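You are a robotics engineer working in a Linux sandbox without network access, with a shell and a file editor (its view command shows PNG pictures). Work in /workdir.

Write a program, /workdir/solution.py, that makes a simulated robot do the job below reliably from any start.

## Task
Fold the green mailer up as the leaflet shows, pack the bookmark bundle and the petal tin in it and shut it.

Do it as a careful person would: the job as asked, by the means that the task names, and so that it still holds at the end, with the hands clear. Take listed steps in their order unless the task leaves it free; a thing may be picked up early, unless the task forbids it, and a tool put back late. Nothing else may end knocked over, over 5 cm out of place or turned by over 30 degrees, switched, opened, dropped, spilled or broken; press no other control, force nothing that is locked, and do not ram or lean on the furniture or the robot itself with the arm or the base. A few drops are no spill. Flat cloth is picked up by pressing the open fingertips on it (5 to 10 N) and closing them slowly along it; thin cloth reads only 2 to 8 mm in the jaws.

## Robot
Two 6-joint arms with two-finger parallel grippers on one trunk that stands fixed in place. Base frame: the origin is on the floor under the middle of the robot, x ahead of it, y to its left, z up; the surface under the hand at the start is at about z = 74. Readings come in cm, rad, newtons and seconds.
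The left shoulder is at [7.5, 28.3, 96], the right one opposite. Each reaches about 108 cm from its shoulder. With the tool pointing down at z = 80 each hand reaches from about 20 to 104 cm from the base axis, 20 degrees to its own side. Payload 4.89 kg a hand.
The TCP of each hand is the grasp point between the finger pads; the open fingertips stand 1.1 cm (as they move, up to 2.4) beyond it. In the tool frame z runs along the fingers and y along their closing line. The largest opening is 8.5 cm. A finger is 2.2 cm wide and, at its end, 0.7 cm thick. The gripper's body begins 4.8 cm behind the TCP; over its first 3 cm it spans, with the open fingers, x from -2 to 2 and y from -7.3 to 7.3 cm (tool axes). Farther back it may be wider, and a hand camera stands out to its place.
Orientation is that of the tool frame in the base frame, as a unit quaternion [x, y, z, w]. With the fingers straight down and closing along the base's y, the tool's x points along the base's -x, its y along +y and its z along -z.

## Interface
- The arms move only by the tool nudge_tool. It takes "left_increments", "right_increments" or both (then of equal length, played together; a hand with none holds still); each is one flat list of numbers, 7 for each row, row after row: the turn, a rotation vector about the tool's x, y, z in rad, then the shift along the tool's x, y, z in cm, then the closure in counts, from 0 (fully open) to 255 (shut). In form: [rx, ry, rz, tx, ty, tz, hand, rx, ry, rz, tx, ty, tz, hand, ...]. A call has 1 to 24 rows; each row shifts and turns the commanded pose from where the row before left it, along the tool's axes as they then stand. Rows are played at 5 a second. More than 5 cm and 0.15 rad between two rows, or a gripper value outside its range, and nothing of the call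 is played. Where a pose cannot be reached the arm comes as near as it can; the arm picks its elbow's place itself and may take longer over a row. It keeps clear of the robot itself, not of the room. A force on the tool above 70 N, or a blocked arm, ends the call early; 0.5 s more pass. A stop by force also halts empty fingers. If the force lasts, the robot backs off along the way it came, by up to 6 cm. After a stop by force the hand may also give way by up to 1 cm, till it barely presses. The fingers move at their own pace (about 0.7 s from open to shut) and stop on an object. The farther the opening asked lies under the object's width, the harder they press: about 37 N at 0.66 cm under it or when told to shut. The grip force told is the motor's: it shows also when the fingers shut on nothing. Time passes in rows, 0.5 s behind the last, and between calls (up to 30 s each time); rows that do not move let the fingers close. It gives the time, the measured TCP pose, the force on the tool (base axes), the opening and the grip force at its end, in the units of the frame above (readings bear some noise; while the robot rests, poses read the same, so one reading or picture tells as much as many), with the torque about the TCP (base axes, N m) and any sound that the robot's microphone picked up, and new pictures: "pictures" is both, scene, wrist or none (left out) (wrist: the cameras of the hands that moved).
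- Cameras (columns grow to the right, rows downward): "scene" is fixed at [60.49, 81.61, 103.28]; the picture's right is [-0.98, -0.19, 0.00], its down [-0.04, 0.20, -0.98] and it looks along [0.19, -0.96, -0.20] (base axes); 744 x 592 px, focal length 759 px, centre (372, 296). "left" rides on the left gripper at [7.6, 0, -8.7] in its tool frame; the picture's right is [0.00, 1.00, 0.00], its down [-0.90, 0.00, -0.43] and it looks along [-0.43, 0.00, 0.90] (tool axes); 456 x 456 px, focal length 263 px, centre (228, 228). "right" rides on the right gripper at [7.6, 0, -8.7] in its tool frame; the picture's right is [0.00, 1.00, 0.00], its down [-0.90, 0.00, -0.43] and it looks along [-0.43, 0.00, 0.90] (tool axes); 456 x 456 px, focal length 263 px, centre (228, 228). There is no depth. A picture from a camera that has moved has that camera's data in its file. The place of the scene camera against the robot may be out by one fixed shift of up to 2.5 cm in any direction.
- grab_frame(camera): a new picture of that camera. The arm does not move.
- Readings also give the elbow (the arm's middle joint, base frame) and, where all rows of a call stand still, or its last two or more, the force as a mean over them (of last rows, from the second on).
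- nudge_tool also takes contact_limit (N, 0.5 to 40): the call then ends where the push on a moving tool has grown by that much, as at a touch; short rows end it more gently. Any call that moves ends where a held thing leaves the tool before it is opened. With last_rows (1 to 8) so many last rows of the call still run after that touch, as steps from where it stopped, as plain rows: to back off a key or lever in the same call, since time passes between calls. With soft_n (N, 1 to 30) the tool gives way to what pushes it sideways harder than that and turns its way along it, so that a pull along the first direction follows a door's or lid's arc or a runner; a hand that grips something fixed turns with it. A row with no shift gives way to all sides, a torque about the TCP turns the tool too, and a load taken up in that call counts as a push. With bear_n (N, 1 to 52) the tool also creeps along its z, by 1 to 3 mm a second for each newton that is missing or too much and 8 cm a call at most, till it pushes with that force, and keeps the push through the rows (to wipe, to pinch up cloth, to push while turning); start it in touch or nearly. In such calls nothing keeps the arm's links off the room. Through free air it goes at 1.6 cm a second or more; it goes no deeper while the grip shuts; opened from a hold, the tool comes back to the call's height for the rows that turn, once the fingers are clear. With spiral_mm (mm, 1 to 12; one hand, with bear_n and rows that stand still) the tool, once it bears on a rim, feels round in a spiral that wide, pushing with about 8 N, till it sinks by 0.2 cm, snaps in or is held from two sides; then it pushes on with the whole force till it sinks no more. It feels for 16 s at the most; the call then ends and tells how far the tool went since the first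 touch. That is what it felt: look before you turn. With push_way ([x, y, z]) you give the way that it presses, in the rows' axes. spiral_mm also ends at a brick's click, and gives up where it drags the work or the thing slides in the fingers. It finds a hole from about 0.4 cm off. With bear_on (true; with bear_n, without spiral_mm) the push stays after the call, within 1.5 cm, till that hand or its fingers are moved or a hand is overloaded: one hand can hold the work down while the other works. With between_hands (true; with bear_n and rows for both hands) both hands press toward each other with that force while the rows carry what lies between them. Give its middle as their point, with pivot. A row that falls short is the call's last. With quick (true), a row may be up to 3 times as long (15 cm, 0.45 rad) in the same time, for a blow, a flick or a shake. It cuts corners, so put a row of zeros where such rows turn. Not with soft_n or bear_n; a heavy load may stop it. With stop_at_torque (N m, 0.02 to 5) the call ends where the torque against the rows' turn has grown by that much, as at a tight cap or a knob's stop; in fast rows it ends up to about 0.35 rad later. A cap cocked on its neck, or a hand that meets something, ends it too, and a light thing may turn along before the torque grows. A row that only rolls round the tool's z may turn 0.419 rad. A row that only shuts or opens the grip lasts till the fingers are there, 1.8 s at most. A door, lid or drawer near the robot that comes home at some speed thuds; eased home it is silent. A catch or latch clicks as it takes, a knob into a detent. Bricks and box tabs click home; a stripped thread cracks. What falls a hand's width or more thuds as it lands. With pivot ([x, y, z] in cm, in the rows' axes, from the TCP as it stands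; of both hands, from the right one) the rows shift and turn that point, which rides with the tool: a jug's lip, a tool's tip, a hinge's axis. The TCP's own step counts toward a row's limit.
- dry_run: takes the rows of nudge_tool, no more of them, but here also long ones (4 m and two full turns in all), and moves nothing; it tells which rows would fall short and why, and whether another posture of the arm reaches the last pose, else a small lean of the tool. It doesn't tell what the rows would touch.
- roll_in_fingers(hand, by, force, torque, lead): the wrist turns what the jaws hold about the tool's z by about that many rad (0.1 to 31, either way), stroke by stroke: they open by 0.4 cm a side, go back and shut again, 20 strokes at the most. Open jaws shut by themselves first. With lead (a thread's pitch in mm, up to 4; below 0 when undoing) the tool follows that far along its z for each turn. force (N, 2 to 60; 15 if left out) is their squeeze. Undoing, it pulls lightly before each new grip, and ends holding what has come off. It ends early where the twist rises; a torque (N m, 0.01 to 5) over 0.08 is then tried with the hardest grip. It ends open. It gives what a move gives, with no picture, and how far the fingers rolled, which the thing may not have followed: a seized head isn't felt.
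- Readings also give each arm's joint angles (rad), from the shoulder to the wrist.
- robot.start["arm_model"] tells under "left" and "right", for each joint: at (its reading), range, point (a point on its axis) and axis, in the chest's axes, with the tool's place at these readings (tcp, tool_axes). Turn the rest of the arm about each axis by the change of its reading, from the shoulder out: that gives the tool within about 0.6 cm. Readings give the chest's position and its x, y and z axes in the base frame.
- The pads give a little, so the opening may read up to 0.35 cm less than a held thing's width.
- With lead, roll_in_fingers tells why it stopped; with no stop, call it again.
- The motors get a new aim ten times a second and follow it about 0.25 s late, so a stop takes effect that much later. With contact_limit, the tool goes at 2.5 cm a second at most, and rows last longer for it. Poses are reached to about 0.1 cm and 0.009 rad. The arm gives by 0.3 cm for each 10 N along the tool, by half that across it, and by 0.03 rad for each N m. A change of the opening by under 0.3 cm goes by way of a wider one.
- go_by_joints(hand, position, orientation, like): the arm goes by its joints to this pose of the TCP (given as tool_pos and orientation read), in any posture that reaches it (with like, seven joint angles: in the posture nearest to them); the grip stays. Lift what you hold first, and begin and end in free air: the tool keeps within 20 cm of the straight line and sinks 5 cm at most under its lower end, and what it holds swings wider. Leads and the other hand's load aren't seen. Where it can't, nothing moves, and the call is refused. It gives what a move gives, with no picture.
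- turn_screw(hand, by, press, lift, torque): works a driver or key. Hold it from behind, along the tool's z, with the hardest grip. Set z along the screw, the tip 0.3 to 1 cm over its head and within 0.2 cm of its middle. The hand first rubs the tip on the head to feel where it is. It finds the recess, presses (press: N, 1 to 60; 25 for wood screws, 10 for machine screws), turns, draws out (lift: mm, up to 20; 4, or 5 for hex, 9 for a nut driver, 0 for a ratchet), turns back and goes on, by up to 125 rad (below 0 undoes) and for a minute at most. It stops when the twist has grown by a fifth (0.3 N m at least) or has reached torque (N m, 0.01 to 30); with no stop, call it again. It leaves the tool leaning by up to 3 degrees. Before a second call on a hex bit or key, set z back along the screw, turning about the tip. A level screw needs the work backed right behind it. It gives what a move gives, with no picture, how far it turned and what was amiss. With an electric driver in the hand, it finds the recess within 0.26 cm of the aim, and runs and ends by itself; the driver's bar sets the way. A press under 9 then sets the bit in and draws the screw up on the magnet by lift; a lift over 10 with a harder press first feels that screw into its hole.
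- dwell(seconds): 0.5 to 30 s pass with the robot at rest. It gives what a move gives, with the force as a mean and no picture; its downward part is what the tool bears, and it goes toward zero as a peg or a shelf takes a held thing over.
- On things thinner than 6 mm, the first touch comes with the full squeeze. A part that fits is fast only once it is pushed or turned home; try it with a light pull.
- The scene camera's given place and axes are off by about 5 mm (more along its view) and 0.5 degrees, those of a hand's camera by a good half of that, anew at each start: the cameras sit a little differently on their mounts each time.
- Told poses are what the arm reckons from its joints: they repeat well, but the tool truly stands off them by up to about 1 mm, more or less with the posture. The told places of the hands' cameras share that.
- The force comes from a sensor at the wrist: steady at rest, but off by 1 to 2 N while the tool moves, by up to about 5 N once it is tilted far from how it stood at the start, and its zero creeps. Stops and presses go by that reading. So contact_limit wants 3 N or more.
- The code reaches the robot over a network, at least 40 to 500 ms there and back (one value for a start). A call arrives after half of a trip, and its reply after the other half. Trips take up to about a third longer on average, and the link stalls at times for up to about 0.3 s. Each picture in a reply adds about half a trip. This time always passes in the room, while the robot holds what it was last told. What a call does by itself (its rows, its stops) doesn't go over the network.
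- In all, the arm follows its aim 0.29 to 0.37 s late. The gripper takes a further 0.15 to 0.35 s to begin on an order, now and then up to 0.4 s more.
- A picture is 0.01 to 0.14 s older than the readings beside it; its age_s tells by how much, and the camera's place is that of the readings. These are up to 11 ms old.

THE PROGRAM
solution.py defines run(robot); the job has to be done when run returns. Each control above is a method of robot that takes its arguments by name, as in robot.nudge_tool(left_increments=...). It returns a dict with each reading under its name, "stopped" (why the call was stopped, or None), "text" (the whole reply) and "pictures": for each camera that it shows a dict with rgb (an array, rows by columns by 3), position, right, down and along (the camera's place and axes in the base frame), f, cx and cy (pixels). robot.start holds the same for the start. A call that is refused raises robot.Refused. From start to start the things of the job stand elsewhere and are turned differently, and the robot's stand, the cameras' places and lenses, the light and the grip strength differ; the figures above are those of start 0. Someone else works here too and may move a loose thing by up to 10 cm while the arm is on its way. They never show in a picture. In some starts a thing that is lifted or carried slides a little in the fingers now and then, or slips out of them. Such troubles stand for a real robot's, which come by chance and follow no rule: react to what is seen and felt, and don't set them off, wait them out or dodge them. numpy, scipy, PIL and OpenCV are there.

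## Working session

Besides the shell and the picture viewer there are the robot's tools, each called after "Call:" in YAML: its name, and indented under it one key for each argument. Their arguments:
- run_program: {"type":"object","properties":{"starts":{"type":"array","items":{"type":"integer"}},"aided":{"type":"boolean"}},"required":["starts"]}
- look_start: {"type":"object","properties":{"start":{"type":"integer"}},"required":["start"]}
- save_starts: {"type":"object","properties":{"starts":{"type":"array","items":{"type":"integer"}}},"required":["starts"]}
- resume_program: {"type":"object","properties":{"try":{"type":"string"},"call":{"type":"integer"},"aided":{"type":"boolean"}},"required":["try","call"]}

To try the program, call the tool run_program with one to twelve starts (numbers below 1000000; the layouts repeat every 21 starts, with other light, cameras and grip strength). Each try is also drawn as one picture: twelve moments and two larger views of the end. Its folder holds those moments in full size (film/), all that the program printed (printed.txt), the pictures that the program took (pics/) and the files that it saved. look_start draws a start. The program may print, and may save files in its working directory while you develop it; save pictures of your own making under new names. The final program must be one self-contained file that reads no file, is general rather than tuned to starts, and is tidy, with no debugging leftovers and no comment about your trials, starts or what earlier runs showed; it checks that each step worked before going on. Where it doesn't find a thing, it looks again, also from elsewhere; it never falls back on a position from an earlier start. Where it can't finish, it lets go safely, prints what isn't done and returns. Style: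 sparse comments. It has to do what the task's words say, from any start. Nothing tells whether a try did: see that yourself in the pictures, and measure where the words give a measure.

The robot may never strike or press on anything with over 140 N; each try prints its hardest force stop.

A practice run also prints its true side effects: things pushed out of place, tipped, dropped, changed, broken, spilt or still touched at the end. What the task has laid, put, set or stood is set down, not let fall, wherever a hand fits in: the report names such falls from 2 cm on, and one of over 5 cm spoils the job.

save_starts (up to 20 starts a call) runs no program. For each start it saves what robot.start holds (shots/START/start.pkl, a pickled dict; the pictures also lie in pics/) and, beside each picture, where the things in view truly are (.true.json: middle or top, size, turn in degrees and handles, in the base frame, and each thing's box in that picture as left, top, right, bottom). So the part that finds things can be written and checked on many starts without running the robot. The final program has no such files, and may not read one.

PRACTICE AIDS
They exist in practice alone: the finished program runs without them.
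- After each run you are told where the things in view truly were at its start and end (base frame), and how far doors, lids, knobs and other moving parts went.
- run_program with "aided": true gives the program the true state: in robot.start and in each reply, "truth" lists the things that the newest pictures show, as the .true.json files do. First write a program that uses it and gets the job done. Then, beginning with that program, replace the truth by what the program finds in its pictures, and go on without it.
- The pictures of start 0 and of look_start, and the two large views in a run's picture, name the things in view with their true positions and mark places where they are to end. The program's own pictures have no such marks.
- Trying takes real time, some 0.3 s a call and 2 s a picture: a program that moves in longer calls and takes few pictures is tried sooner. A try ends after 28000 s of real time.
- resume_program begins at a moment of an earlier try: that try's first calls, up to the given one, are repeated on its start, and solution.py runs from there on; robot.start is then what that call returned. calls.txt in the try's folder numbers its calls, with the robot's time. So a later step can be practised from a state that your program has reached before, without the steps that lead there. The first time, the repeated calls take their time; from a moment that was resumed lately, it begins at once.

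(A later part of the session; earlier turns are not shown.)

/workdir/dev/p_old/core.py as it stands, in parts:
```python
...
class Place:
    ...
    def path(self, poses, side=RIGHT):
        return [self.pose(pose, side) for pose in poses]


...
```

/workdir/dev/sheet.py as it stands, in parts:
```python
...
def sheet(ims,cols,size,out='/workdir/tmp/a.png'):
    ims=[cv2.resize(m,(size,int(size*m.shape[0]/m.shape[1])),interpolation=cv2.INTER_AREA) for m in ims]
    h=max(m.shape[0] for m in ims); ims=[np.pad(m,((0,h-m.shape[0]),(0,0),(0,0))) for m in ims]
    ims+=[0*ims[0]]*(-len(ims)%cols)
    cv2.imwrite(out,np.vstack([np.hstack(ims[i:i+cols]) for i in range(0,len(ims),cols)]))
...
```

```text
truly, at the end (base frame, cm): green mailer middle [70.5, 6.9, 74.1], turned -86.0 degrees; green mailer lid middle [71.2, 6.9, 79.9], turned to 95.7 degrees (shut 90.0, open 0.0); green mailer right wall top middle [71.1, -2.1, 79.9], turned to 91.0 degrees (shut 90.0, open 0.0); green mailer tuck flap middle [65.4, 6.5, 77.3], turned to 82.6 degrees (shut 90.0, open 0.0); green mailer left wall top middle [69.9, 15.9, 79.9], turned to 91.3 degrees (shut 90.0, open 0.0); green mailer front wall middle [64.6, 6.5, 77.0], turned to 85.4 degrees (shut 90.0, open 0.0); green mailer right lid wing middle [71.7, -1.3, 77.8], turned to 88.9 degrees (shut 90.0, open 0.0); green mailer left lid wing middle [70.6, 15.1, 77.8], turned to 89.5 degrees (shut 90.0, open 0.0); green mailer right front ear middle [67.7, -2.3, 77.1], turned to 89.4 degrees (shut 90.0, open 0.0); green mailer right inner wall middle [71.1, -1.8, 77.1], turned to 88.3 degrees (shut 90.0, open 0.0); green mailer left front ear middle [66.5, 15.6, 77.1], turned to 89.4 degrees (shut 90.0, open 0.0); green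 mailer back wall middle [76.4, 7.3, 77.1], turned to 84.5 degrees (shut 90.0, open 0.0); green mailer left inner wall middle [69.9, 15.5, 77.1], turned to 88.0 degrees (shut 90.0, open 0.0); green mailer right outer wall middle [71.1, -2.5, 77.1], turned to 89.5 degrees (shut 90.0, open 0.0); green mailer left outer wall middle [69.9, 16.2, 77.1], turned to 89.5 degrees (shut 90.0, open 0.0)
truly, parts that move: green mailer left inner wall turns from 90 (shut) to 0 (open) degrees: 0 at the start, 0 to 109.4 on the way, 88 at the end; green mailer left wall top turns from 90 (shut) to 0 (open) degrees: 0 at the start, 0 to 98.1 on the way, 91.3 at the end; green mailer left outer wall turns from 90 (shut) to 0 (open) degrees: -0 at the start, -0 to 90.4 on the way, 89.5 at the end; green mailer right front ear turns from 90 (shut) to 0 (open) degrees: -0 at the start, -2.2 to 166.4 on the way, 89.4 at the end; green mailer left front ear turns from 90 (shut) to 0 (open) degrees: -0 at the start, -2.2 to 164.6 on the way, 89.4 at the end; green mailer front wall turns from 90 (shut) to 0 (open) degrees: 0 at the start, 0 to 135.6 on the way, 85.4 at the end; green mailer left back ear turns from 90 (shut) to 0 (open) degrees: 0 at the start, -2.4 to 161.5 on the way, 89.5 at the end; green mailer right outer wall turns from 90 (shut) to 0 (open) degrees: -0 at the start, -0 to 90.4 on the way, 89.5 at the end

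start 283: the program ran to its end; ended at 676 s after 237 calls; force stops 0; side effects: none; picture: runs/080_start283/film.png
truly, at the start (base frame, cm): green mailer middle [77.6, 1.0, 74.1], turned -43.0 degrees; bookmark bundle middle [81.8, 32.6, 74.8], turned 116.0 degrees; green mailer inside top [77.9, 1.3, 74.3], turned -43.0 degrees; petal tin middle [91.2, -36.3, 74.9], turned 38.0 degrees; green mailer right front ear middle [80.2, -13.0, 74.1], turned to -0.0 degrees (shut 90.0, open 0.0); green mailer left inner wall middle [64.0, 13.8, 74.1], turned to 0.0 degrees (shut 90.0, open 0.0); green mailer front wall middle [71.8, -5.2, 74.1], turned to 0.0 degrees (shut 90.0, open 0.0); green mailer left wall top middle [66.3, 11.6, 74.1], turned to 0.0 degrees (shut 90.0, open 0.0); green mailer left back ear middle [75.0, 15.0, 74.1], turned to 0.0 degrees (shut 90.0, open 0.0); green mailer left outer wall middle [68.7, 9.4, 74.1], turned to -0.0 degrees (shut 90.0, open 0.0); green mailer right outer wall middle [86.5, -7.4, 74.1], turned to -0.0 degrees (shut 90.0, open 0.0); green mailer left lid wing middle [81.8, 20.5, 74.1], turned to 0.0 degrees (shut 90.0, open 0.0); green mailer right wall top middle [88.9, -9.7, 74.1], turned to 0.0 degrees (shut 90.0, open 0.0); green mailer right inner wall middle [91.2, -11.8, 74.1], turned to 0.0 degrees (shut 90.0, open 0.0); green mailer left front ear middle [63.5, 2.7, 74.1], turned to -0.0 degrees (shut 90.0, open 0.0); green mailer right back ear middle [91.7, -0.8, 74.1], turned to 0.0 degrees (shut 90.0, open 0.0)
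truly, at the end (base frame, cm): green mailer middle [73.3, 7.5, 74.1], turned -88.0 degrees; green mailer lid middle [73.6, 7.5, 79.9], turned to 91.5 degrees (shut 90.0, open 0.0); green mailer left wall top middle [73.0, 16.5, 79.9], turned to 91.7 degrees (shut 90.0, open 0.0); green mailer tuck flap middle [68.0, 7.3, 77.3], turned to 87.3 degrees (shut 90.0, open 0.0); green mailer right wall top middle [73.6, -1.5, 80.0], turned to 90.4 degrees (shut 90.0, open 0.0); green mailer front wall middle [67.4, 7.3, 77.0], turned to 84.5 degrees (shut 90.0, open 0.0); green mailer left lid wing middle [73.2, 15.7, 77.8], turned to 89.5 degrees (shut 90.0, open 0.0); green mailer right lid wing middle [73.8, -0.7, 77.8], turned to 88.9 degrees (shut 90.0, open 0.0); green mailer left front ear middle [69.6, 16.4, 77.1], turned to 89.4 degrees (shut 90.0, open 0.0); green mailer right front ear middle [70.2, -1.6, 77.1], turned to 89.4 degrees (shut 90.0, open 0.0); green mailer left inner wall middle [73.0, 16.1, 77.1], turned to 87.5 degrees (shut 90.0, open 0.0); green mailer right inner wall middle [73.6, -1.1, 77.1], turned to 88.9 degrees (shut 90.0, open 0.0); green mailer back wall middle [79.0, 7.7, 77.1], turned to 88.9 degrees (shut 90.0, open 0.0); green mailer left outer wall middle [73.0, 16.8, 77.1], turned to 89.5 degrees (shut 90.0, open 0.0); green mailer right outer wall middle [73.6, -1.9, 77.1], turned to 89.5 degrees (shut 90.0, open 0.0)
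truly, parts that move: green mailer right front ear turns from 90 (shut) to 0 (open) degrees: -0 at the start, -1.4 to 164.7 on the way, 89.4 at the end; green mailer left inner wall turns from 90 (shut) to 0 (open) degrees: 0 at the start, 0 to 109.5 on the way, 87.5 at the end; green mailer front wall turns from 90 (shut) to 0 (open) degrees: 0 at the start, 0 to 135.1 on the way, 84.5 at the end; green mailer left wall top turns from 90 (shut) to 0 (open) degrees: 0 at the start, 0 to 98.5 on the way, 91.7 at the end; green mailer left back ear turns from 90 (shut) to 0 (open) degrees: 0 at the start, -2.5 to 159.4 on the way, 89.5 at the end; green mailer left outer wall turns from 90 (shut) to 0 (open) degrees: -0 at the start, -0 to 90.3 on the way, 89.5 at the end; green mailer right outer wall turns from 90 (shut) to 0 (open) degrees: -0 at the start, -0 to 90.4 on the way, 89.5 at the end; green mailer left lid wing turns from 90 (shut) to 0 (open) degrees: 0 at the start, 0 to 171.8 on the way, 89.5 at the end

start 284: the program ran to its end; ended at 846 s after 268 calls; force stops 0; side effects: none; picture: runs/080_start284/film.png
truly, at the start (base frame, cm): green mailer middle [76.8, 3.0, 74.1], turned -117.0 degrees; bookmark bundle middle [93.3, 24.7, 74.8], turned -15.0 degrees; green mailer inside top [77.1, 2.8, 74.3], turned -117.0 degrees; petal tin middle [82.6, -30.6, 74.9], turned -135.0 degrees; green mailer right inner wall middle [68.3, -13.6, 74.1], turned to 0.0 degrees (shut 90.0, open 0.0); green mailer right wall top middle [69.7, -10.8, 74.1], turned to 0.0 degrees (shut 90.0, open 0.0); green mailer right outer wall middle [71.2, -7.9, 74.1], turned to -0.0 degrees (shut 90.0, open 0.0); green mailer right front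 ear middle [64.1, -3.4, 74.1], turned to -0.0 degrees (shut 90.0, open 0.0); green mailer right back ear middle [79.1, -11.0, 74.1], turned to 0.0 degrees (shut 90.0, open 0.0); green mailer left front ear middle [74.5, 17.1, 74.1], turned to -0.0 degrees (shut 90.0, open 0.0); green mailer front wall middle [69.2, 6.9, 74.1], turned to 0.0 degrees (shut 90.0, open 0.0); green mailer right lid wing middle [87.3, -13.9, 74.1], turned to 0.0 degrees (shut 90.0, open 0.0)
truly, at the end (base frame, cm): green mailer middle [69.9, 7.1, 74.1], turned -87.0 degrees; green mailer lid middle [70.5, 7.1, 80.0], turned to 93.3 degrees (shut 90.0, open 0.0); green mailer tuck flap middle [64.8, 6.8, 77.5], turned to 85.1 degrees (shut 90.0, open 0.0); green mailer left wall top middle [69.4, 16.1, 79.9], turned to 91.7 degrees (shut 90.0, open 0.0); green mailer right wall top middle [70.5, -1.9, 79.9], turned to 90.5 degrees (shut 90.0, open 0.0); green mailer front wall middle [64.1, 6.8, 77.0], turned to 85.7 degrees (shut 90.0, open 0.0); green mailer left lid wing middle [69.9, 15.3, 77.9], turned to 91.1 degrees (shut 90.0, open 0.0); green mailer right lid wing middle [70.8, -1.0, 77.9], turned to 91.1 degrees (shut 90.0, open 0.0); green mailer left front ear middle [66.0, 15.9, 77.1], turned to 89.5 degrees (shut 90.0, open 0.0); green mailer right front ear middle [67.1, -2.1, 77.1], turned to 89.4 degrees (shut 90.0, open 0.0); green mailer left inner wall middle [69.4, 15.7, 77.1], turned to 87.6 degrees (shut 90.0, open 0.0); green mailer right inner wall middle [70.4, -1.5, 77.1], turned to 88.8 degrees (shut 90.0, open 0.0); green mailer back wall middle [75.8, 7.5, 77.1], turned to 86.2 degrees (shut 90.0, open 0.0); green mailer left outer wall middle [69.4, 16.4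, 77.1], turned to 89.5 degrees (shut 90.0, open 0.0); green mailer right outer wall middle [70.5, -2.2, 77.1], turned to 89.5 degrees (shut 90.0, open 0.0)
truly, parts that move: green mailer right inner wall turns from 90 (shut) to 0 (open) degrees: 0 at the start, 0 to 108 on the way, 88.8 at the end; green mailer right wall top turns from 90 (shut) to 0 (open) degrees: 0 at the start, 0 to 98.3 on the way, 90.5 at the end; green mailer right outer wall turns from 90 (shut) to 0 (open) degrees: -0 at the start, -0 to 90.3 on the way, 89.5 at the end; green mailer right front ear turns from 90 (shut) to 0 (open) degrees: -0 at the start, -2.6 to 167.3 on the way, 89.4 at the end; green mailer right back ear turns from 90 (shut) to 0 (open) degrees: 0 at the start, -2.3 to 159.1 on the way, 89.5 at the end; green mailer left front ear turns from 90 (shut) to 0 (open) degrees: -0 at the start, -2.6 to 162.1 on the way, 89.5 at the end; green mailer front wall turns from 90 (shut) to 0 (open) degrees: 0 at the start, 0 to 135.8 on the way, 85.7 at the end; green mailer right lid wing turns from 90 (shut) to 0 (open) degrees: 0 at the start, 0 to 171.9 on the way, 91.1 at the end

start 287: the program ran to its end; ended at 707 s after 262 calls; force stops 0; side effects: none; picture: runs/080_start287/film.png
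truly, at the start (base frame, cm): green mailer middle [75.9, 1.4, 74.1], turned -127.0 degrees; bookmark bundle middle [92.6, 30.7, 74.8], turned 65.0 degrees; green mailer inside top [76.2, 1.1, 74.3], turned -127.0 degrees; petal tin middle [76.7, -24.2, 74.9], turned -168.0 degrees; green mailer right inner wall middle [64.6, -13.5, 74.1], turned to 0.0 degrees (shut 90.0, open 0.0); green mailer right wall top middle [66.5, -11.0, 74.1], turned to 0.0 degrees (shut 90.0, open 0.0); green mailer right outer wall middle [68.5, -8.4, 74.1], turned to -0.0 degrees (shut 90.0, open 0.0); green mailer right back ear middle [75.6, -12.9, 74.1], turned to 0.0 degrees (shut 90.0, open 0.0); green mailer right front ear middle [62.2, -2.7, 74.1], turned to -0.0 degrees (shut 90.0, open 0.0); green mailer right lid wing middle [83.2, -17.2, 74.1], turned to 0.0 degrees (shut 90.0, open 0.0); green mailer back wall middle [82.7, -3.8, 74.1], turned to -0.0 degrees (shut 90.0, open 0.0); green mailer front wall middle [69.1, 6.5, 74.1], turned to 0.0 degrees (shut 90.0, open 0.0); green mailer lid middle [89.4, -8.9, 74.1], turned to -0.0 degrees (shut 90.0, open 0.0)
truly, at the end (base frame, cm): green mailer middle [69.6, 6.8, 74.1], turned -89.0 degrees; green mailer lid middle [70.0, 6.8, 79.9], turned to 92.6 degrees (shut 90.0, open 0.0); green mailer right wall top middle [69.8, -2.2, 80.0], turned to 90.3 degrees (shut 90.0, open 0.0); green mailer tuck flap middle [64.4, 6.8, 77.2], turned to 86.4 degrees (shut 90.0, open 0.0); green mailer left wall top middle [69.5, 15.9, 79.9], turned to 91.2 degrees (shut 90.0, open 0.0); green mailer front wall middle [63.8, 6.7, 77.0], turned to 86.0 degrees (shut 90.0, open 0.0); green mailer right lid wing middle [70.0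, -1.4, 77.7], turned to 88.9 degrees (shut 90.0, open 0.0); green mailer left lid wing middle [69.8, 15.1, 77.7], turned to 89.1 degrees (shut 90.0, open 0.0); green mailer right front ear middle [66.4, -2.2, 77.1], turned to 89.5 degrees (shut 90.0, open 0.0); green mailer left front ear middle [66.1, 15.8, 77.1], turned to 89.5 degrees (shut 90.0, open 0.0); green mailer right inner wall middle [69.8, -1.8, 77.1], turned to 89.0 degrees (shut 90.0, open 0.0); green mailer left inner wall middle [69.5, 15.5, 77.1], turned to 88.1 degrees (shut 90.0, open 0.0); green mailer back wall middle [75.4, 6.9, 77.1], turned to 88.2 degrees (shut 90.0, open 0.0); green mailer right outer wall middle [69.8, -2.5, 77.1], turned to 89.5 degrees (shut 90.0, open 0.0); green mailer left outer wall middle [69.5, 16.2, 77.1], turned to 89.5 degrees (shut 90.0, open 0.0)
truly, parts that move: green mailer right inner wall turns from 90 (shut) to 0 (open) degrees: 0 at the start, 0 to 109 on the way, 89 at the end; green mailer right wall top turns from 90 (shut) to 0 (open) degrees: 0 at the start, 0 to 98.2 on the way, 90.3 at the end; green mailer right outer wall turns from 90 (shut) to 0 (open) degrees: -0 at the start, -0 to 90.4 on the way, 89.5 at the end; green mailer right back ear turns from 90 (shut) to 0 (open) degrees: 0 at the start, -2.9 to 159.7 on the way, 89.5 at the end; green mailer right front ear turns from 90 (shut) to 0 (open) degrees: -0 at the start, -1.4 to 165.6 on the way, 89.5 at the end; green mailer right lid wing turns from 90 (shut) to 0 (open) degrees: 0 at the start, 0 to 170.4 on the way, 88.9 at the end; green mailer back wall turns from 90 (shut) to 0 (open) degrees: -0 at the start, -0 to 136.5 on the way, 88.2 at the end; green mailer front wall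 turns from 90 (shut) to 0 (open) degrees: 0 at the start, 0 to 135.1 on the way, 86 at the end

start 290: the program ran to its end; ended at 702 s after 245 calls; force stops 0; side effects: none; picture: runs/080_start290/film.png
truly, at the start (base frame, cm): green mailer middle [73.7, 1.5, 74.1], turned -102.0 degrees; bookmark bundle middle [91.9, 28.4, 74.8], turned 113.0 degrees; green mailer inside top [74.1, 1.4, 74.3], turned -102.0 degrees; petal tin middle [100.0, -28.5, 74.9], turned -10.0 degrees; green mailer left inner wall middle [77.4, 19.7, 74.1], turned to 0.0 degrees (shut 90.0, open 0.0); green mailer left front ear middle [67.7, 14.4, 74.1], turned to -0.0 degrees (shut 90.0, open 0.0); green mailer left wall top middle [76.8, 16.6, 74.1], turned to 0.0 degrees (shut 90.0, open 0.0); green mailer left outer wall middle [76.1, 13.5, 74.1], turned to -0.0 degrees (shut 90.0, open 0.0); green mailer right inner wall middle [69.9, -16.8, 74.1], turned to 0.0 degrees (shut 90.0, open 0.0); green mailer right front ear middle [63.1, -8.1, 74.1], turned to -0.0 degrees (shut 90.0, open 0.0); green mailer left back ear middle [84.2, 11.0, 74.1], turned to 0.0 degrees (shut 90.0, open 0.0); green mailer right wall top middle [70.5, -13.7, 74.1], turned to 0.0 degrees (shut 90.0, open 0.0); green mailer front wall middle [65.3, 3.2, 74.1], turned to 0.0 degrees (shut 90.0, open 0.0); green mailer right outer wall middle [71.2, -10.5, 74.1], turned to -0.0 degrees (shut 90.0, open 0.0); green mailer left lid wing middle [92.4, 8.1, 74.1], turned to 0.0 degrees (shut 90.0, open 0.0); green mailer back wall middle [82.1, -0.3, 74.1], turned to -0.0 degrees (shut 90.0, open 0.0)
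truly, at the end (base frame, cm): green mailer middle [69.8, 6.5, 74.1], turned -87.0 degrees; green mailer lid middle [70.2, 6.5, 79.9], turned to 93.1 degrees (shut 90.0, open 0.0); green mailer tuck flap middle [64.6, 6.3, 77.4], turned to 85.7 degrees (shut 90.0, open 0.0); green mailer right wall top middle [70.1, -2.5, 79.9], turned to 91.6 degrees (shut 90.0, open 0.0); green mailer left wall top middle [69.4, 15.5, 79.9], turned to 92.0 degrees (shut 90.0, open 0.0); green mailer front wall middle [63.9, 6.2, 77.0], turned to 86.3 degrees (shut 90.0, open 0.0); green mailer right lid wing middle [70.5, -1.7, 77.8], turned to 90.3 degrees (shut 90.0, open 0.0); green mailer left lid wing middle [69.8, 14.7, 77.8], turned to 90.4 degrees (shut 90.0, open 0.0); green mailer right front ear middle [66.8, -2.7, 77.1], turned to 89.5 degrees (shut 90.0, open 0.0); green mailer left front ear middle [66.0, 15.3, 77.1], turned to 89.5 degrees (shut 90.0, open 0.0); green mailer right inner wall middle [70.1, -2.1, 77.1], turned to 87.7 degrees (shut 90.0, open 0.0); green mailer left inner wall middle [69.4, 15.1, 77.1], turned to 87.3 degrees (shut 90.0, open 0.0); green mailer back wall middle [75.6, 6.7, 77.1], turned to 87.0 degrees (shut 90.0, open 0.0); green mailer right outer wall middle [70.2, -2.9, 77.1], turned to 89.5 degrees (shut 90.0, open 0.0); green mailer left outer wall middle [69.3, 15.8, 77.1], turned to 89.5 degrees (shut 90.0, open 0.0)
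truly, parts that move: green mailer left inner wall turns from 90 (shut) to 0 (open) degrees: 0 at the start, 0 to 110 on the way, 87.3 at the end; green mailer left front ear turns from 90 (shut) to 0 (open) degrees: -0 at the start, -3.1 to 162.1 on the way, 89.5 at the end; green mailer left wall top turns from 90 (shut) to 0 (open) degrees: 0 at the start, 0 to 96.1 on the way, 92 at the end; green mailer left outer wall turns from 90 (shut) to 0 (open) degrees: -0 at the start, -0 to 90.3 on the way, 89.5 at the end; green mailer right inner wall turns from 90 (shut) to 0 (open) degrees: 0 at the start, 0 to 108.3 on the way, 87.7 at the end; green mailer right front ear turns from 90 (shut) to 0 (open) degrees: -0 at the start, -3.1 to 166 on the way, 89.5 at the end; green mailer left back ear turns from 90 (shut) to 0 (open) degrees: 0 at the start, -2.8 to 162.9 on the way, 89.5 at the end; green mailer right wall top turns from 90 (shut) to 0 (open) degrees: 0 at the start, 0 to 96.1 on the way, 91.6 at the end

start 291: the program ran to its end; ended at 733 s after 250 calls; force stops 0; side effects: none; picture: runs/080_start291/film.png
truly, at the start (base frame, cm): green mailer middle [73.3, 1.3, 74.1], turned -110.0 degrees; bookmark bundle middle [79.6, 31.5, 74.8], turned -143.0 degrees; green mailer inside top [73.6, 1.2, 74.3], turned -110.0 degrees; petal tin middle [81.0, -24.0, 74.9], turned 85.0 degrees; green mailer left front ear middle [69.2, 14.9, 74.1], turned to -0.0 degrees (shut 90.0, open 0.0); green mailer left inner wall middle [79.5, 18.9, 74.1], turned to 0.0 degrees (shut 90.0, open 0.0); green mailer right inner wall middle [67.0, -16.3, 74.1], turned to 0.0 degrees (shut 90.0, open 0.0); green mailer left wall top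 middle [78.4, 15.9, 74.1], turned to 0.0 degrees (shut 90.0, open 0.0); green mailer right wall top middle [68.1, -13.3, 74.1], turned to 0.0 degrees (shut 90.0, open 0.0); green mailer left outer wall middle [77.3, 12.9, 74.1], turned to -0.0 degrees (shut 90.0, open 0.0); green mailer right outer wall middle [69.2, -10.2, 74.1], turned to -0.0 degrees (shut 90.0, open 0.0); green mailer right back ear middle [77.4, -12.3, 74.1], turned to 0.0 degrees (shut 90.0, open 0.0); green mailer right front ear middle [61.5, -6.7, 74.1], turned to -0.0 degrees (shut 90.0, open 0.0); green mailer right lid wing middle [85.9, -14.1, 74.1], turned to 0.0 degrees (shut 90.0, open 0.0); green mailer front wall middle [65.2, 4.1, 74.1], turned to 0.0 degrees (shut 90.0, open 0.0); green mailer left back ear middle [85.0, 9.3, 74.1], turned to 0.0 degrees (shut 90.0, open 0.0)
truly, at the end (base frame, cm): green mailer middle [69.4, 6.3, 74.1], turned -89.0 degrees; green mailer lid middle [70.1, 6.3, 79.9], turned to 95.4 degrees (shut 90.0, open 0.0); green mailer left wall top middle [69.3, 15.3, 79.9], turned to 91.4 degrees (shut 90.0, open 0.0); green mailer tuck flap middle [64.4, 6.2, 77.4], turned to 83.0 degrees (shut 90.0, open 0.0); green mailer right wall top middle [69.6, -2.7, 80.0], turned to 90.4 degrees (shut 90.0, open 0.0); green mailer front wall middle [63.6, 6.2, 77.0], turned to 86.6 degrees (shut 90.0, open 0.0); green mailer left lid wing middle [69.9, 14.5, 77.8], turned to 90.2 degrees (shut 90.0, open 0.0); green mailer right lid wing middle [70.2, -1.9, 77.8], turned to 90.4 degrees (shut 90.0, open 0.0); green mailer left front ear middle [66.0, 15.3, 77.1], turned to 89.5 degrees (shut 90.0, open 0.0); green mailer left inner wall middle [69.3, 14.9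, 77.1], turned to 87.9 degrees (shut 90.0, open 0.0); green mailer right front ear middle [66.3, -2.8, 77.1], turned to 89.5 degrees (shut 90.0, open 0.0); green mailer back wall middle [75.4, 6.4, 77.1], turned to 84.5 degrees (shut 90.0, open 0.0); green mailer right inner wall middle [69.6, -2.3, 77.1], turned to 88.9 degrees (shut 90.0, open 0.0); green mailer left outer wall middle [69.3, 15.7, 77.1], turned to 89.5 degrees (shut 90.0, open 0.0); green mailer right outer wall middle [69.6, -3.1, 77.1], turned to 89.5 degrees (shut 90.0, open 0.0)
truly, parts that move: green mailer left front ear turns from 90 (shut) to 0 (open) degrees: -0 at the start, -3 to 165.6 on the way, 89.5 at the end; green mailer left inner wall turns from 90 (shut) to 0 (open) degrees: 0 at the start, 0 to 109.8 on the way, 87.9 at the end; green mailer right inner wall turns from 90 (shut) to 0 (open) degrees: 0 at the start, 0 to 108.8 on the way, 88.9 at the end; green mailer left wall top turns from 90 (shut) to 0 (open) degrees: 0 at the start, 0 to 96.2 on the way, 91.4 at the end; green mailer right wall top turns from 90 (shut) to 0 (open) degrees: 0 at the start, 0 to 96.2 on the way, 90.4 at the end; green mailer left outer wall turns from 90 (shut) to 0 (open) degrees: -0 at the start, -0 to 90.4 on the way, 89.5 at the end; green mailer right outer wall turns from 90 (shut) to 0 (open) degrees: -0 at the start, -0 to 90.3 on the way, 89.5 at the end; green mailer right back ear turns from 90 (shut) to 0 (open) degrees: 0 at the start, -2 to 161.9 on the way, 89.4 at the end

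start 292: the program ran to its end; ended at 847 s after 274 calls; force stops 0; side effects: none; picture: runs/080_start292/film.png
truly, at the start (base frame, cm): green mailer middle [76.1, -2.7, 74.1], turned -74.0 degrees; bookmark bundle middle [85.8, 28.3, 74.8], turned -77.0 degrees; green mailer inside top [76.5, -2.6, 74.3], turned -74.0 degrees; petal tin middle [72.7, -30.5, 74.9], turned -31.0 degrees; green mailer right front ear middle [71.2, -16.1, 74.1], turned to -0.0 degrees (shut 90.0, open 0.0); green mailer front wall middle [67.9, -5.1, 74.1], turned to 0.0 degrees (shut 90.0, open 0.0); green mailer left front ear middle [64.8, 6.0, 74.1], turned to -0.0 degrees (shut 90.0, open 0.0); green mailer left inner wall middle [70.9, 15.2, 74.1], turned to 0.0 degrees (shut 90.0, open 0.0); green mailer left wall top middle [71.8, 12.1, 74.1], turned to 0.0 degrees (shut 90.0, open 0.0); green mailer right wall top middle [80.3, -17.6, 74.1], turned to 0.0 degrees (shut 90.0, open 0.0); green mailer right outer wall middle [79.5, -14.5, 74.1], turned to -0.0 degrees (shut 90.0, open 0.0); green mailer right inner wall middle [81.2, -20.7, 74.1], turned to 0.0 degrees (shut 90.0, open 0.0); green mailer left outer wall middle [72.7, 9.0, 74.1], turned to -0.0 degrees (shut 90.0, open 0.0); green mailer left back ear middle [81.0, 10.6, 74.1], turned to 0.0 degrees (shut 90.0, open 0.0); green mailer right back ear middle [87.3, -11.5, 74.1], turned to 0.0 degrees (shut 90.0, open 0.0); green mailer back wall middle [84.3, -0.4, 74.1], turned to -0.0 degrees (shut 90.0, open 0.0)
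truly, at the end (base frame, cm): green mailer middle [69.0, 7.2, 74.1], turned -88.0 degrees; green mailer lid middle [69.6, 7.2, 79.9], turned to 94.4 degrees (shut 90.0, open 0.0); green mailer tuck flap middle [63.8, 7.0, 77.4], turned to 83.9 degrees (shut 90.0, open 0.0); green mailer right wall top middle [69.2, -1.9, 79.9], turned to 90.6 degrees (shut 90.0, open 0.0); green mailer left wall top middle [68.7, 16.2, 79.9], turned to 92.5 degrees (shut 90.0, open 0.0); green mailer front wall middle [63.0, 7.0, 77.0], turned to 84.8 degrees (shut 90.0, open 0.0); green mailer left lid wing middle [69.2, 15.3, 77.8], turned to 90.9 degrees (shut 90.0, open 0.0); green mailer right lid wing middle [69.7, -1.0, 77.8], turned to 89.9 degrees (shut 90.0, open 0.0); green mailer right front ear middle [65.8, -1.9, 77.1], turned to 89.4 degrees (shut 90.0, open 0.0); green mailer left front ear middle [65.3, 16.1, 77.1], turned to 89.4 degrees (shut 90.0, open 0.0); green mailer right inner wall middle [69.2, -1.5, 77.1], turned to 88.7 degrees (shut 90.0, open 0.0); green mailer left inner wall middle [68.7, 15.8, 77.1], turned to 86.8 degrees (shut 90.0, open 0.0); green mailer back wall middle [74.8, 7.3, 77.1], turned to 85.4 degrees (shut 90.0, open 0.0); green mailer right outer wall middle [69.2, -2.2, 77.1], turned to 89.5 degrees (shut 90.0, open 0.0); green mailer left outer wall middle [68.7, 16.5, 77.1], turned to 89.5 degrees (shut 90.0, open 0.0); green mailer left back ear middle [72.1, 16.3, 77.1], turned to 89.4 degrees (shut 90.0, open 0.0)
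truly, parts that move: green mailer right front ear turns from 90 (shut) to 0 (open) degrees: -0 at the start, -0.1 to 166.2 on the way, 89.4 at the end; green mailer front wall turns from 90 (shut) to 0 (open) degrees: 0 at the start, 0 to 133.8 on the way, 84.8 at the end; green mailer left front ear turns from 90 (shut) to 0 (open) degrees: -0 at the start, -0 to 163.9 on the way, 89.4 at the end; green mailer left inner wall turns from 90 (shut) to 0 (open) degrees: 0 at the start, 0 to 99.9 on the way, 86.8 at the end; green mailer left wall top turns from 90 (shut) to 0 (open) degrees: 0 at the start, 0 to 98.1 on the way, 92.5 at the end; green mailer right wall top turns from 90 (shut) to 0 (open) degrees: 0 at the start, 0 to 98.1 on the way, 90.6 at the end; green mailer right outer wall turns from 90 (shut) to 0 (open) degrees: -0 at the start, -0 to 90.4 on the way, 89.5 at the end; green mailer right inner wall turns from 90 (shut) to 0 (open) degrees: 0 at the start, 0 to 109.3 on the way, 88.7 at the end
```

```bash
cd /workdir; ls runs/080_start273/pics/*.png | tail -8; ls runs/080_start273/film | tail -5; cat runs/080_*/printed.txt | head; cat > tmp/contents.py <<'E'
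import sys,cv2,json,glob,numpy as np
sys.path.insert(0,'/workdir/dev'); from sheet import sheet
ims=[]
for d in sorted(glob.glob(f'/workdir/runs/{sys.argv[1]}_*')):
    fs=sorted(glob.glob(d+'/pics/*.png'))
    for k in eval(sys.argv[2]):
        m=cv2.imread(fs[k]); c=cv2.resize(m[50:250,118:338],None,fx=1.6,fy=1.6,interpolation=cv2.INTER_CUBIC); cv2.putText(c,d.split('start')[-1]+' '+fs[k].split('/')[-1][:5],(5,20),0,.6,(0,255,255),2); ims.append(c)
sheet(ims,6,300)
E
python3 tmp/contents.py 080 "(-4,-1)"
```

```text
runs/080_start273/pics/229_left.png
runs/080_start273/pics/232_right.png
runs/080_start273/pics/242_right.png
runs/080_start273/pics/243_left.png
runs/080_start273/pics/266_right.png
runs/080_start273/pics/267_left.png
runs/080_start273/pics/280_right.png
runs/080_start273/pics/281_left.png
07_298s.png
08_383s.png
09_474s.png
10_616s.png
11_723s.png
```

View /workdir/tmp/a.png

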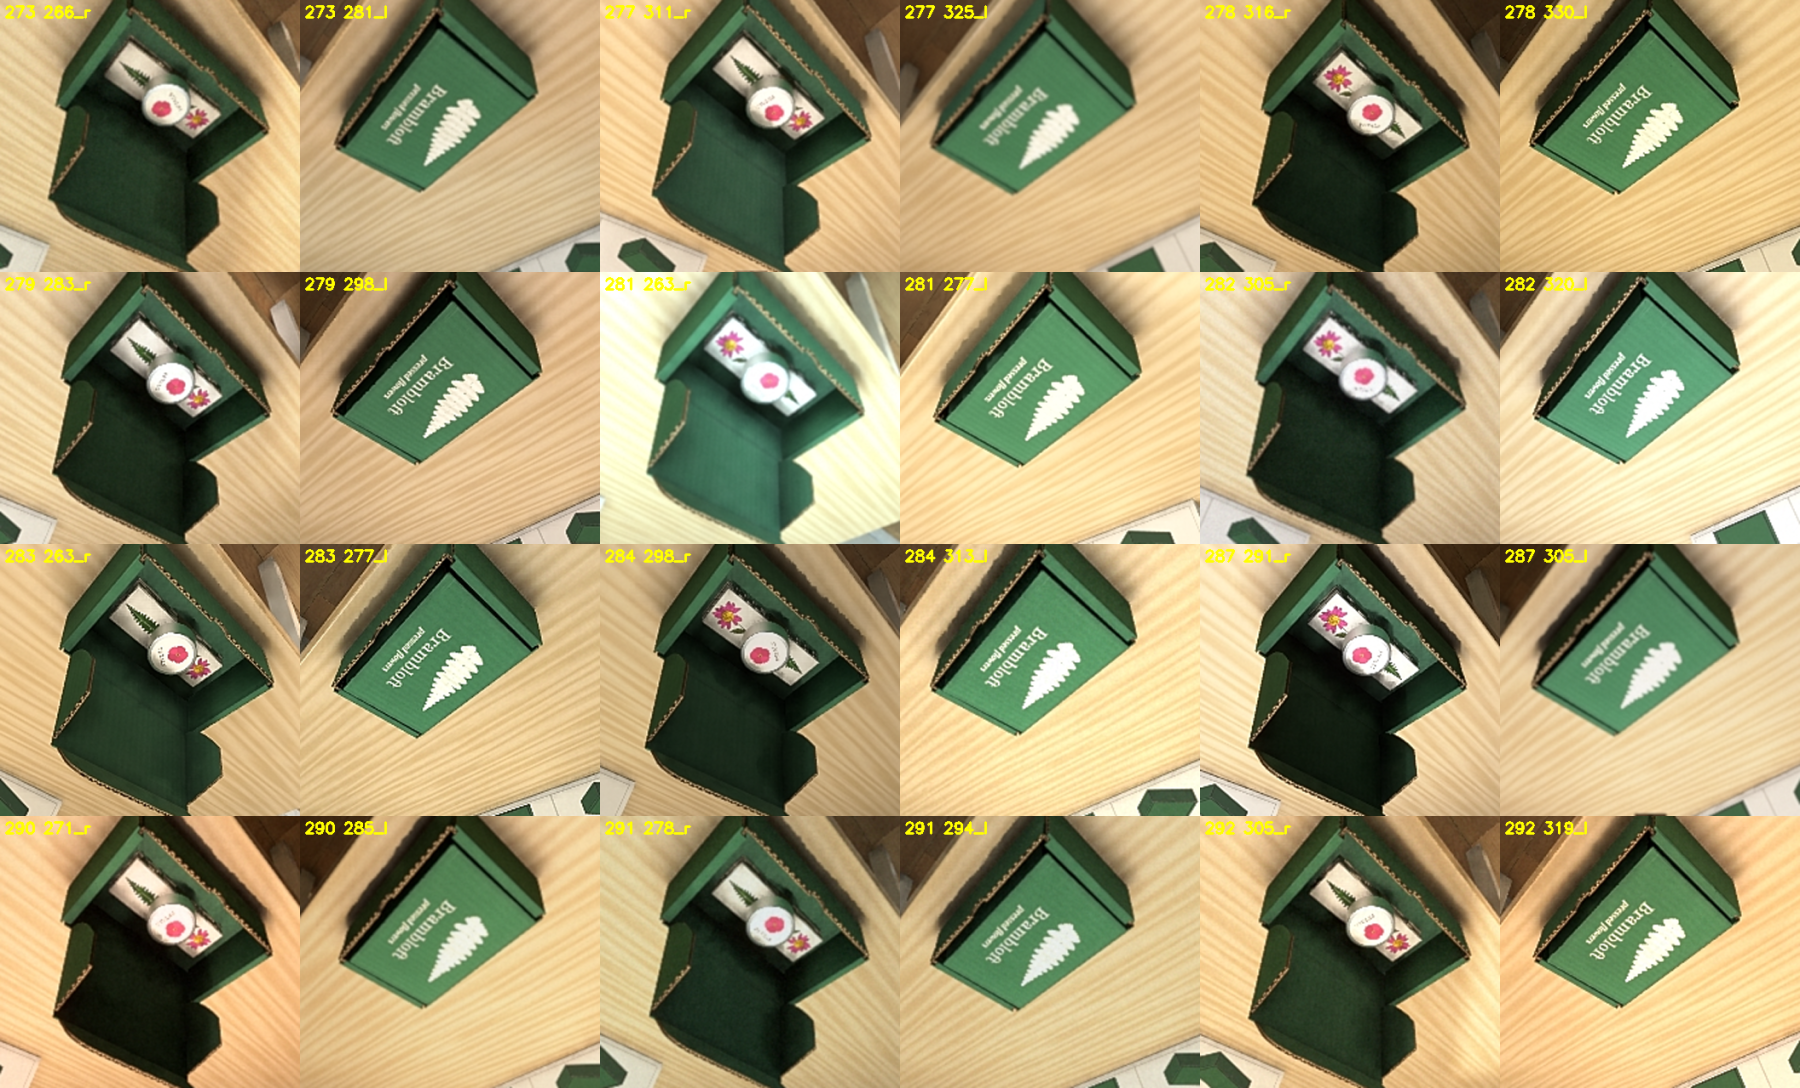

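Call:
run_program:
  starts: [274,275,276,280,285,286,288,289,293,301]

```text
start 274: the program ran to its end; ended at 814 s after 283 calls; force stops 0; side effects: none; picture: runs/081_start274/film.png
truly, at the start (base frame, cm): green mailer middle [86.4, 2.2, 74.1], turned 129.0 degrees; bookmark bundle middle [86.8, 32.1, 74.8], turned -32.0 degrees; green mailer inside top [86.1, 1.9, 74.3], turned 129.0 degrees; petal tin middle [93.2, -31.1, 74.9], turned 129.0 degrees; green mailer tuck flap middle [67.1, -13.6, 74.1], turned to -0.0 degrees (shut 90.0, open 0.0); green mailer left lid wing middle [79.7, -16.6, 74.1], turned to 0.0 degrees (shut 90.0, open 0.0); green mailer lid middle [73.3, -8.6, 74.1], turned to -0.0 degrees (shut 90.0, open 0.0); green mailer right inner wall middle [74.6, 16.6, 74.1], turned to 0.0 degrees (shut 90.0, open 0.0); green mailer right lid wing middle [66.7, -0.6, 74.1], turned to 0.0 degrees (shut 90.0, open 0.0); green mailer right wall top middle [76.6, 14.2, 74.1], turned to 0.0 degrees (shut 90.0, open 0.0); green mailer back wall middle [79.8, -3.3, 74.1], turned to -0.0 degrees (shut 90.0, open 0.0); green mailer left back ear middle [87.1, -12.0, 74.1], turned to 0.0 degrees (shut 90.0, open 0.0); green mailer right outer wall middle [78.6, 11.7, 74.1], turned to -0.0 degrees (shut 90.0, open 0.0); green mailer right back ear middle [72.6, 5.7, 74.1], turned to 0.0 degrees (shut 90.0, open 0.0); green mailer right front ear middle [85.6, 16.4, 74.1], turned to -0.0 degrees (shut 90.0, open 0.0)
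truly, at the end (base frame, cm): green mailer middle [69.0, 6.1, 74.1], turned -89.0 degrees; petal tin middle [68.9, 6.0, 76.9], turned 142.0 degrees; green mailer lid middle [69.2, 6.1, 80.0], turned to 90.4 degrees (shut 90.0, open 0.0); green mailer tuck flap middle [63.7, 5.9, 77.5], turned to 88.3 degrees (shut 90.0, open 0.0); green mailer right wall top middle [69.2, -3.0, 79.9], turned to 90.7 degrees (shut 90.0, open 0.0); green mailer left wall top middle [68.8, 15.1, 79.9], turned to 92.7 degrees (shut 90.0, open 0.0); green mailer front wall middle [63.1, 5.9, 77.0], turned to 85.0 degrees (shut 90.0, open 0.0); green mailer right lid wing middle [69.3, -2.1, 77.9], turned to 89.6 degrees (shut 90.0, open 0.0); green mailer left lid wing middle [68.9, 14.3, 77.9], turned to 89.8 degrees (shut 90.0, open 0.0); green mailer right front ear middle [65.8, -3.0, 77.1], turned to 89.4 degrees (shut 90.0, open 0.0); green mailer left front ear middle [65.4, 15.0, 77.1], turned to 89.4 degrees (shut 90.0, open 0.0); green mailer right inner wall middle [69.2, -2.6, 77.1], turned to 88.6 degrees (shut 90.0, open 0.0); green mailer left inner wall middle [68.8, 14.7, 77.1], turned to 86.6 degrees (shut 90.0, open 0.0); green mailer back wall middle [74.7, 6.2, 77.1], turned to 89.1 degrees (shut 90.0, open 0.0); green mailer right outer wall middle [69.2, -3.3, 77.1], turned to 89.5 degrees (shut 90.0, open 0.0); green mailer left outer wall middle [68.8, 15.4, 77.1], turned to 89.5 degrees (shut 90.0, open 0.0)
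truly, parts that move: green mailer tuck flap turns from 90 (shut) to 0 (open) degrees: -0 at the start, -0 to 102.8 on the way, 88.3 at the end; green mailer left lid wing turns from 90 (shut) to 0 (open) degrees: 0 at the start, 0 to 172 on the way, 89.8 at the end; green mailer lid turns from 90 (shut) to 0 (open) degrees: -0 at the start, -5.3 to 90.4 on the way, 90.4 at the end; green mailer right inner wall turns from 90 (shut) to 0 (open) degrees: 0 at the start, 0 to 108 on the way, 88.6 at the end; green mailer right lid wing turns from 90 (shut) to 0 (open) degrees: 0 at the start, 0 to 171.4 on the way, 89.6 at the end; green mailer right wall top turns from 90 (shut) to 0 (open) degrees: 0 at the start, -0.1 to 97.9 on the way, 90.7 at the end; green mailer back wall turns from 90 (shut) to 0 (open) degrees: -0 at the start, -0 to 136.5 on the way, 89.1 at the end; green mailer left back ear turns from 90 (shut) to 0 (open) degrees: 0 at the start, -3.1 to 163.6 on the way, 89.5 at the end

start 275: the program ran to its end; ended at 954 s after 286 calls; force stops 0; side effects: none; picture: runs/081_start275/film.png
truly, at the start (base frame, cm): green mailer middle [82.0, -6.4, 74.1], turned 145.0 degrees; bookmark bundle middle [100.7, 21.5, 74.8], turned -113.0 degrees; green mailer inside top [81.8, -6.8, 74.3], turned 145.0 degrees; petal tin middle [75.0, -39.0, 74.9], turned 134.0 degrees; green mailer tuck flap middle [67.7, -26.9, 74.1], turned to -0.0 degrees (shut 90.0, open 0.0); green mailer left lid wing middle [80.7, -26.3, 74.1], turned to 0.0 degrees (shut 90.0, open 0.0); green mailer lid middle [72.3, -20.3, 74.1], turned to -0.0 degrees (shut 90.0, open 0.0); green mailer right front ear middle [77.5, 7.0, 74.1], turned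 to -0.0 degrees (shut 90.0, open 0.0); green mailer right inner wall middle [66.8, 4.3, 74.1], turned to 0.0 degrees (shut 90.0, open 0.0); green mailer right lid wing middle [63.8, -14.5, 74.1], turned to 0.0 degrees (shut 90.0, open 0.0); green mailer right wall top middle [69.4, 2.4, 74.1], turned to 0.0 degrees (shut 90.0, open 0.0); green mailer back wall middle [77.1, -13.5, 74.1], turned to -0.0 degrees (shut 90.0, open 0.0); green mailer right outer wall middle [72.0, 0.6, 74.1], turned to -0.0 degrees (shut 90.0, open 0.0); green mailer left back ear middle [86.6, -19.9, 74.1], turned to 0.0 degrees (shut 90.0, open 0.0); green mailer right back ear middle [67.8, -6.7, 74.1], turned to 0.0 degrees (shut 90.0, open 0.0); green mailer front wall middle [86.9, 0.5, 74.1], turned to 0.0 degrees (shut 90.0, open 0.0)
truly, at the end (base frame, cm): green mailer middle [75.8, 5.8, 74.1], turned -87.0 degrees; green mailer lid middle [76.5, 5.9, 79.9], turned to 95.8 degrees (shut 90.0, open 0.0); green mailer tuck flap middle [70.7, 5.6, 77.4], turned to 82.3 degrees (shut 90.0, open 0.0); green mailer right wall top middle [76.3, -3.2, 80.0], turned to 89.2 degrees (shut 90.0, open 0.0); green mailer left wall top middle [75.3, 14.8, 80.0], turned to 90.2 degrees (shut 90.0, open 0.0); green mailer front wall middle [69.9, 5.5, 77.0], turned to 84.3 degrees (shut 90.0, open 0.0); green mailer right lid wing middle [76.9, -2.2, 77.8], turned to 93.2 degrees (shut 90.0, open 0.0); green mailer left lid wing middle [76.0, 14.0, 77.8], turned to 91.3 degrees (shut 90.0, open 0.0); green mailer right front ear middle [72.8, -3.4, 77.1], turned to 89.4 degrees (shut 90.0, open 0.0); green mailer left front ear middle [71.9, 14.6, 77.1], turned to 89.4 degrees (shut 90.0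, open 0.0); green mailer right inner wall middle [76.2, -2.8, 77.1], turned to 90.1 degrees (shut 90.0, open 0.0); green mailer left inner wall middle [75.3, 14.5, 77.1], turned to 89.1 degrees (shut 90.0, open 0.0); green mailer back wall middle [81.7, 6.1, 77.1], turned to 84.2 degrees (shut 90.0, open 0.0); green mailer right outer wall middle [76.3, -3.5, 77.1], turned to 89.5 degrees (shut 90.0, open 0.0); green mailer left outer wall middle [75.3, 15.2, 77.1], turned to 89.5 degrees (shut 90.0, open 0.0)
truly, parts that move: green mailer tuck flap turns from 90 (shut) to 0 (open) degrees: -0 at the start, -0 to 104.1 on the way, 82.3 at the end; green mailer left lid wing turns from 90 (shut) to 0 (open) degrees: 0 at the start, 0 to 172 on the way, 91.3 at the end; green mailer lid turns from 90 (shut) to 0 (open) degrees: -0 at the start, -6.3 to 95.8 on the way, 95.8 at the end; green mailer right front ear turns from 90 (shut) to 0 (open) degrees: -0 at the start, -1.4 to 168.2 on the way, 89.4 at the end; green mailer right inner wall turns from 90 (shut) to 0 (open) degrees: 0 at the start, 0 to 108.6 on the way, 90.1 at the end; green mailer right lid wing turns from 90 (shut) to 0 (open) degrees: 0 at the start, 0 to 172 on the way, 93.2 at the end; green mailer right wall top turns from 90 (shut) to 0 (open) degrees: 0 at the start, 0 to 98 on the way, 89.2 at the end; green mailer back wall turns from 90 (shut) to 0 (open) degrees: -0 at the start, -0.1 to 135.4 on the way, 84.2 at the end

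start 276: the program ran to its end; ended at 797 s after 260 calls; force stops 0; side effects: none; picture: runs/081_start276/film.png
truly, at the start (base frame, cm): green mailer middle [80.2, -22.5, 74.1], turned 22.0 degrees; bookmark bundle middle [79.6, 24.1, 74.8], turned 62.0 degrees; green mailer inside top [80.1, -22.1, 74.3], turned 22.0 degrees; petal tin middle [75.2, -43.4, 74.9], turned 10.0 degrees; green mailer left inner wall middle [63.0, -29.6, 74.1], turned to 0.0 degrees (shut 90.0, open 0.0); green mailer tuck flap middle [70.8, 0.6, 74.1], turned to -0.0 degrees (shut 90.0, open 0.0); green mailer left wall top middle [65.9, -28.4, 74.1], turned to 0.0 degrees (shut 90.0, open 0.0); green mailer left outer wall middle [68.9, -27.1, 74.1], turned to -0.0 degrees (shut 90.0, open 0.0); green mailer left front ear middle [72.8, -34.6, 74.1], turned to -0.0 degrees (shut 90.0, open 0.0); green mailer left lid wing middle [64.2, -10.7, 74.1], turned to 0.0 degrees (shut 90.0, open 0.0); green mailer lid middle [73.8, -6.8, 74.1], turned to -0.0 degrees (shut 90.0, open 0.0); green mailer left back ear middle [66.4, -19.1, 74.1], turned to 0.0 degrees (shut 90.0, open 0.0); green mailer right lid wing middle [83.3, -2.8, 74.1], turned to 0.0 degrees (shut 90.0, open 0.0); green mailer back wall middle [77.0, -14.6, 74.1], turned to -0.0 degrees (shut 90.0, open 0.0); green mailer front wall middle [83.5, -30.4, 74.1], turned to 0.0 degrees (shut 90.0, open 0.0)
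truly, at the end (base frame, cm): green mailer middle [68.9, 6.4, 74.1], turned -90.0 degrees; green mailer lid middle [69.6, 6.4, 80.0], turned to 94.2 degrees (shut 90.0, open 0.0); green mailer tuck flap middle [63.8, 6.4, 77.5], turned to 84.2 degrees (shut 90.0, open 0.0); green mailer right wall top middle [69.0, -2.6, 79.9], turned to 91.4 degrees (shut 90.0, open 0.0); green mailer left wall top middle [68.9, 15.4, 79.9], turned to 92.4 degrees (shut 90.0, open 0.0); green mailer front wall middle [63.1, 6.3, 77.0], turned to 85.3 degrees (shut 90.0, open 0.0); green mailer right lid wing middle [69.5, -1.8, 77.8], turned to 90.9 degrees (shut 90.0, open 0.0); green mailer left lid wing middle [69.4, 14.6, 77.8], turned to 91.1 degrees (shut 90.0, open 0.0); green mailer right front ear middle [65.6, -2.6, 77.1], turned to 89.4 degrees (shut 90.0, open 0.0); green mailer left front ear middle [65.5, 15.4, 77.1], turned to 89.4 degrees (shut 90.0, open 0.0); green mailer right inner wall middle [69.0, -2.3, 77.1], turned to 87.9 degrees (shut 90.0, open 0.0); green mailer left inner wall middle [68.9, 15.0, 77.1], turned to 86.9 degrees (shut 90.0, open 0.0); green mailer back wall middle [74.8, 6.4, 77.1], turned to 85.5 degrees (shut 90.0, open 0.0); green mailer right outer wall middle [69.0, -3.0, 77.1], turned to 89.5 degrees (shut 90.0, open 0.0); green mailer left outer wall middle [68.9, 15.7, 77.1], turned to 89.5 degrees (shut 90.0, open 0.0)
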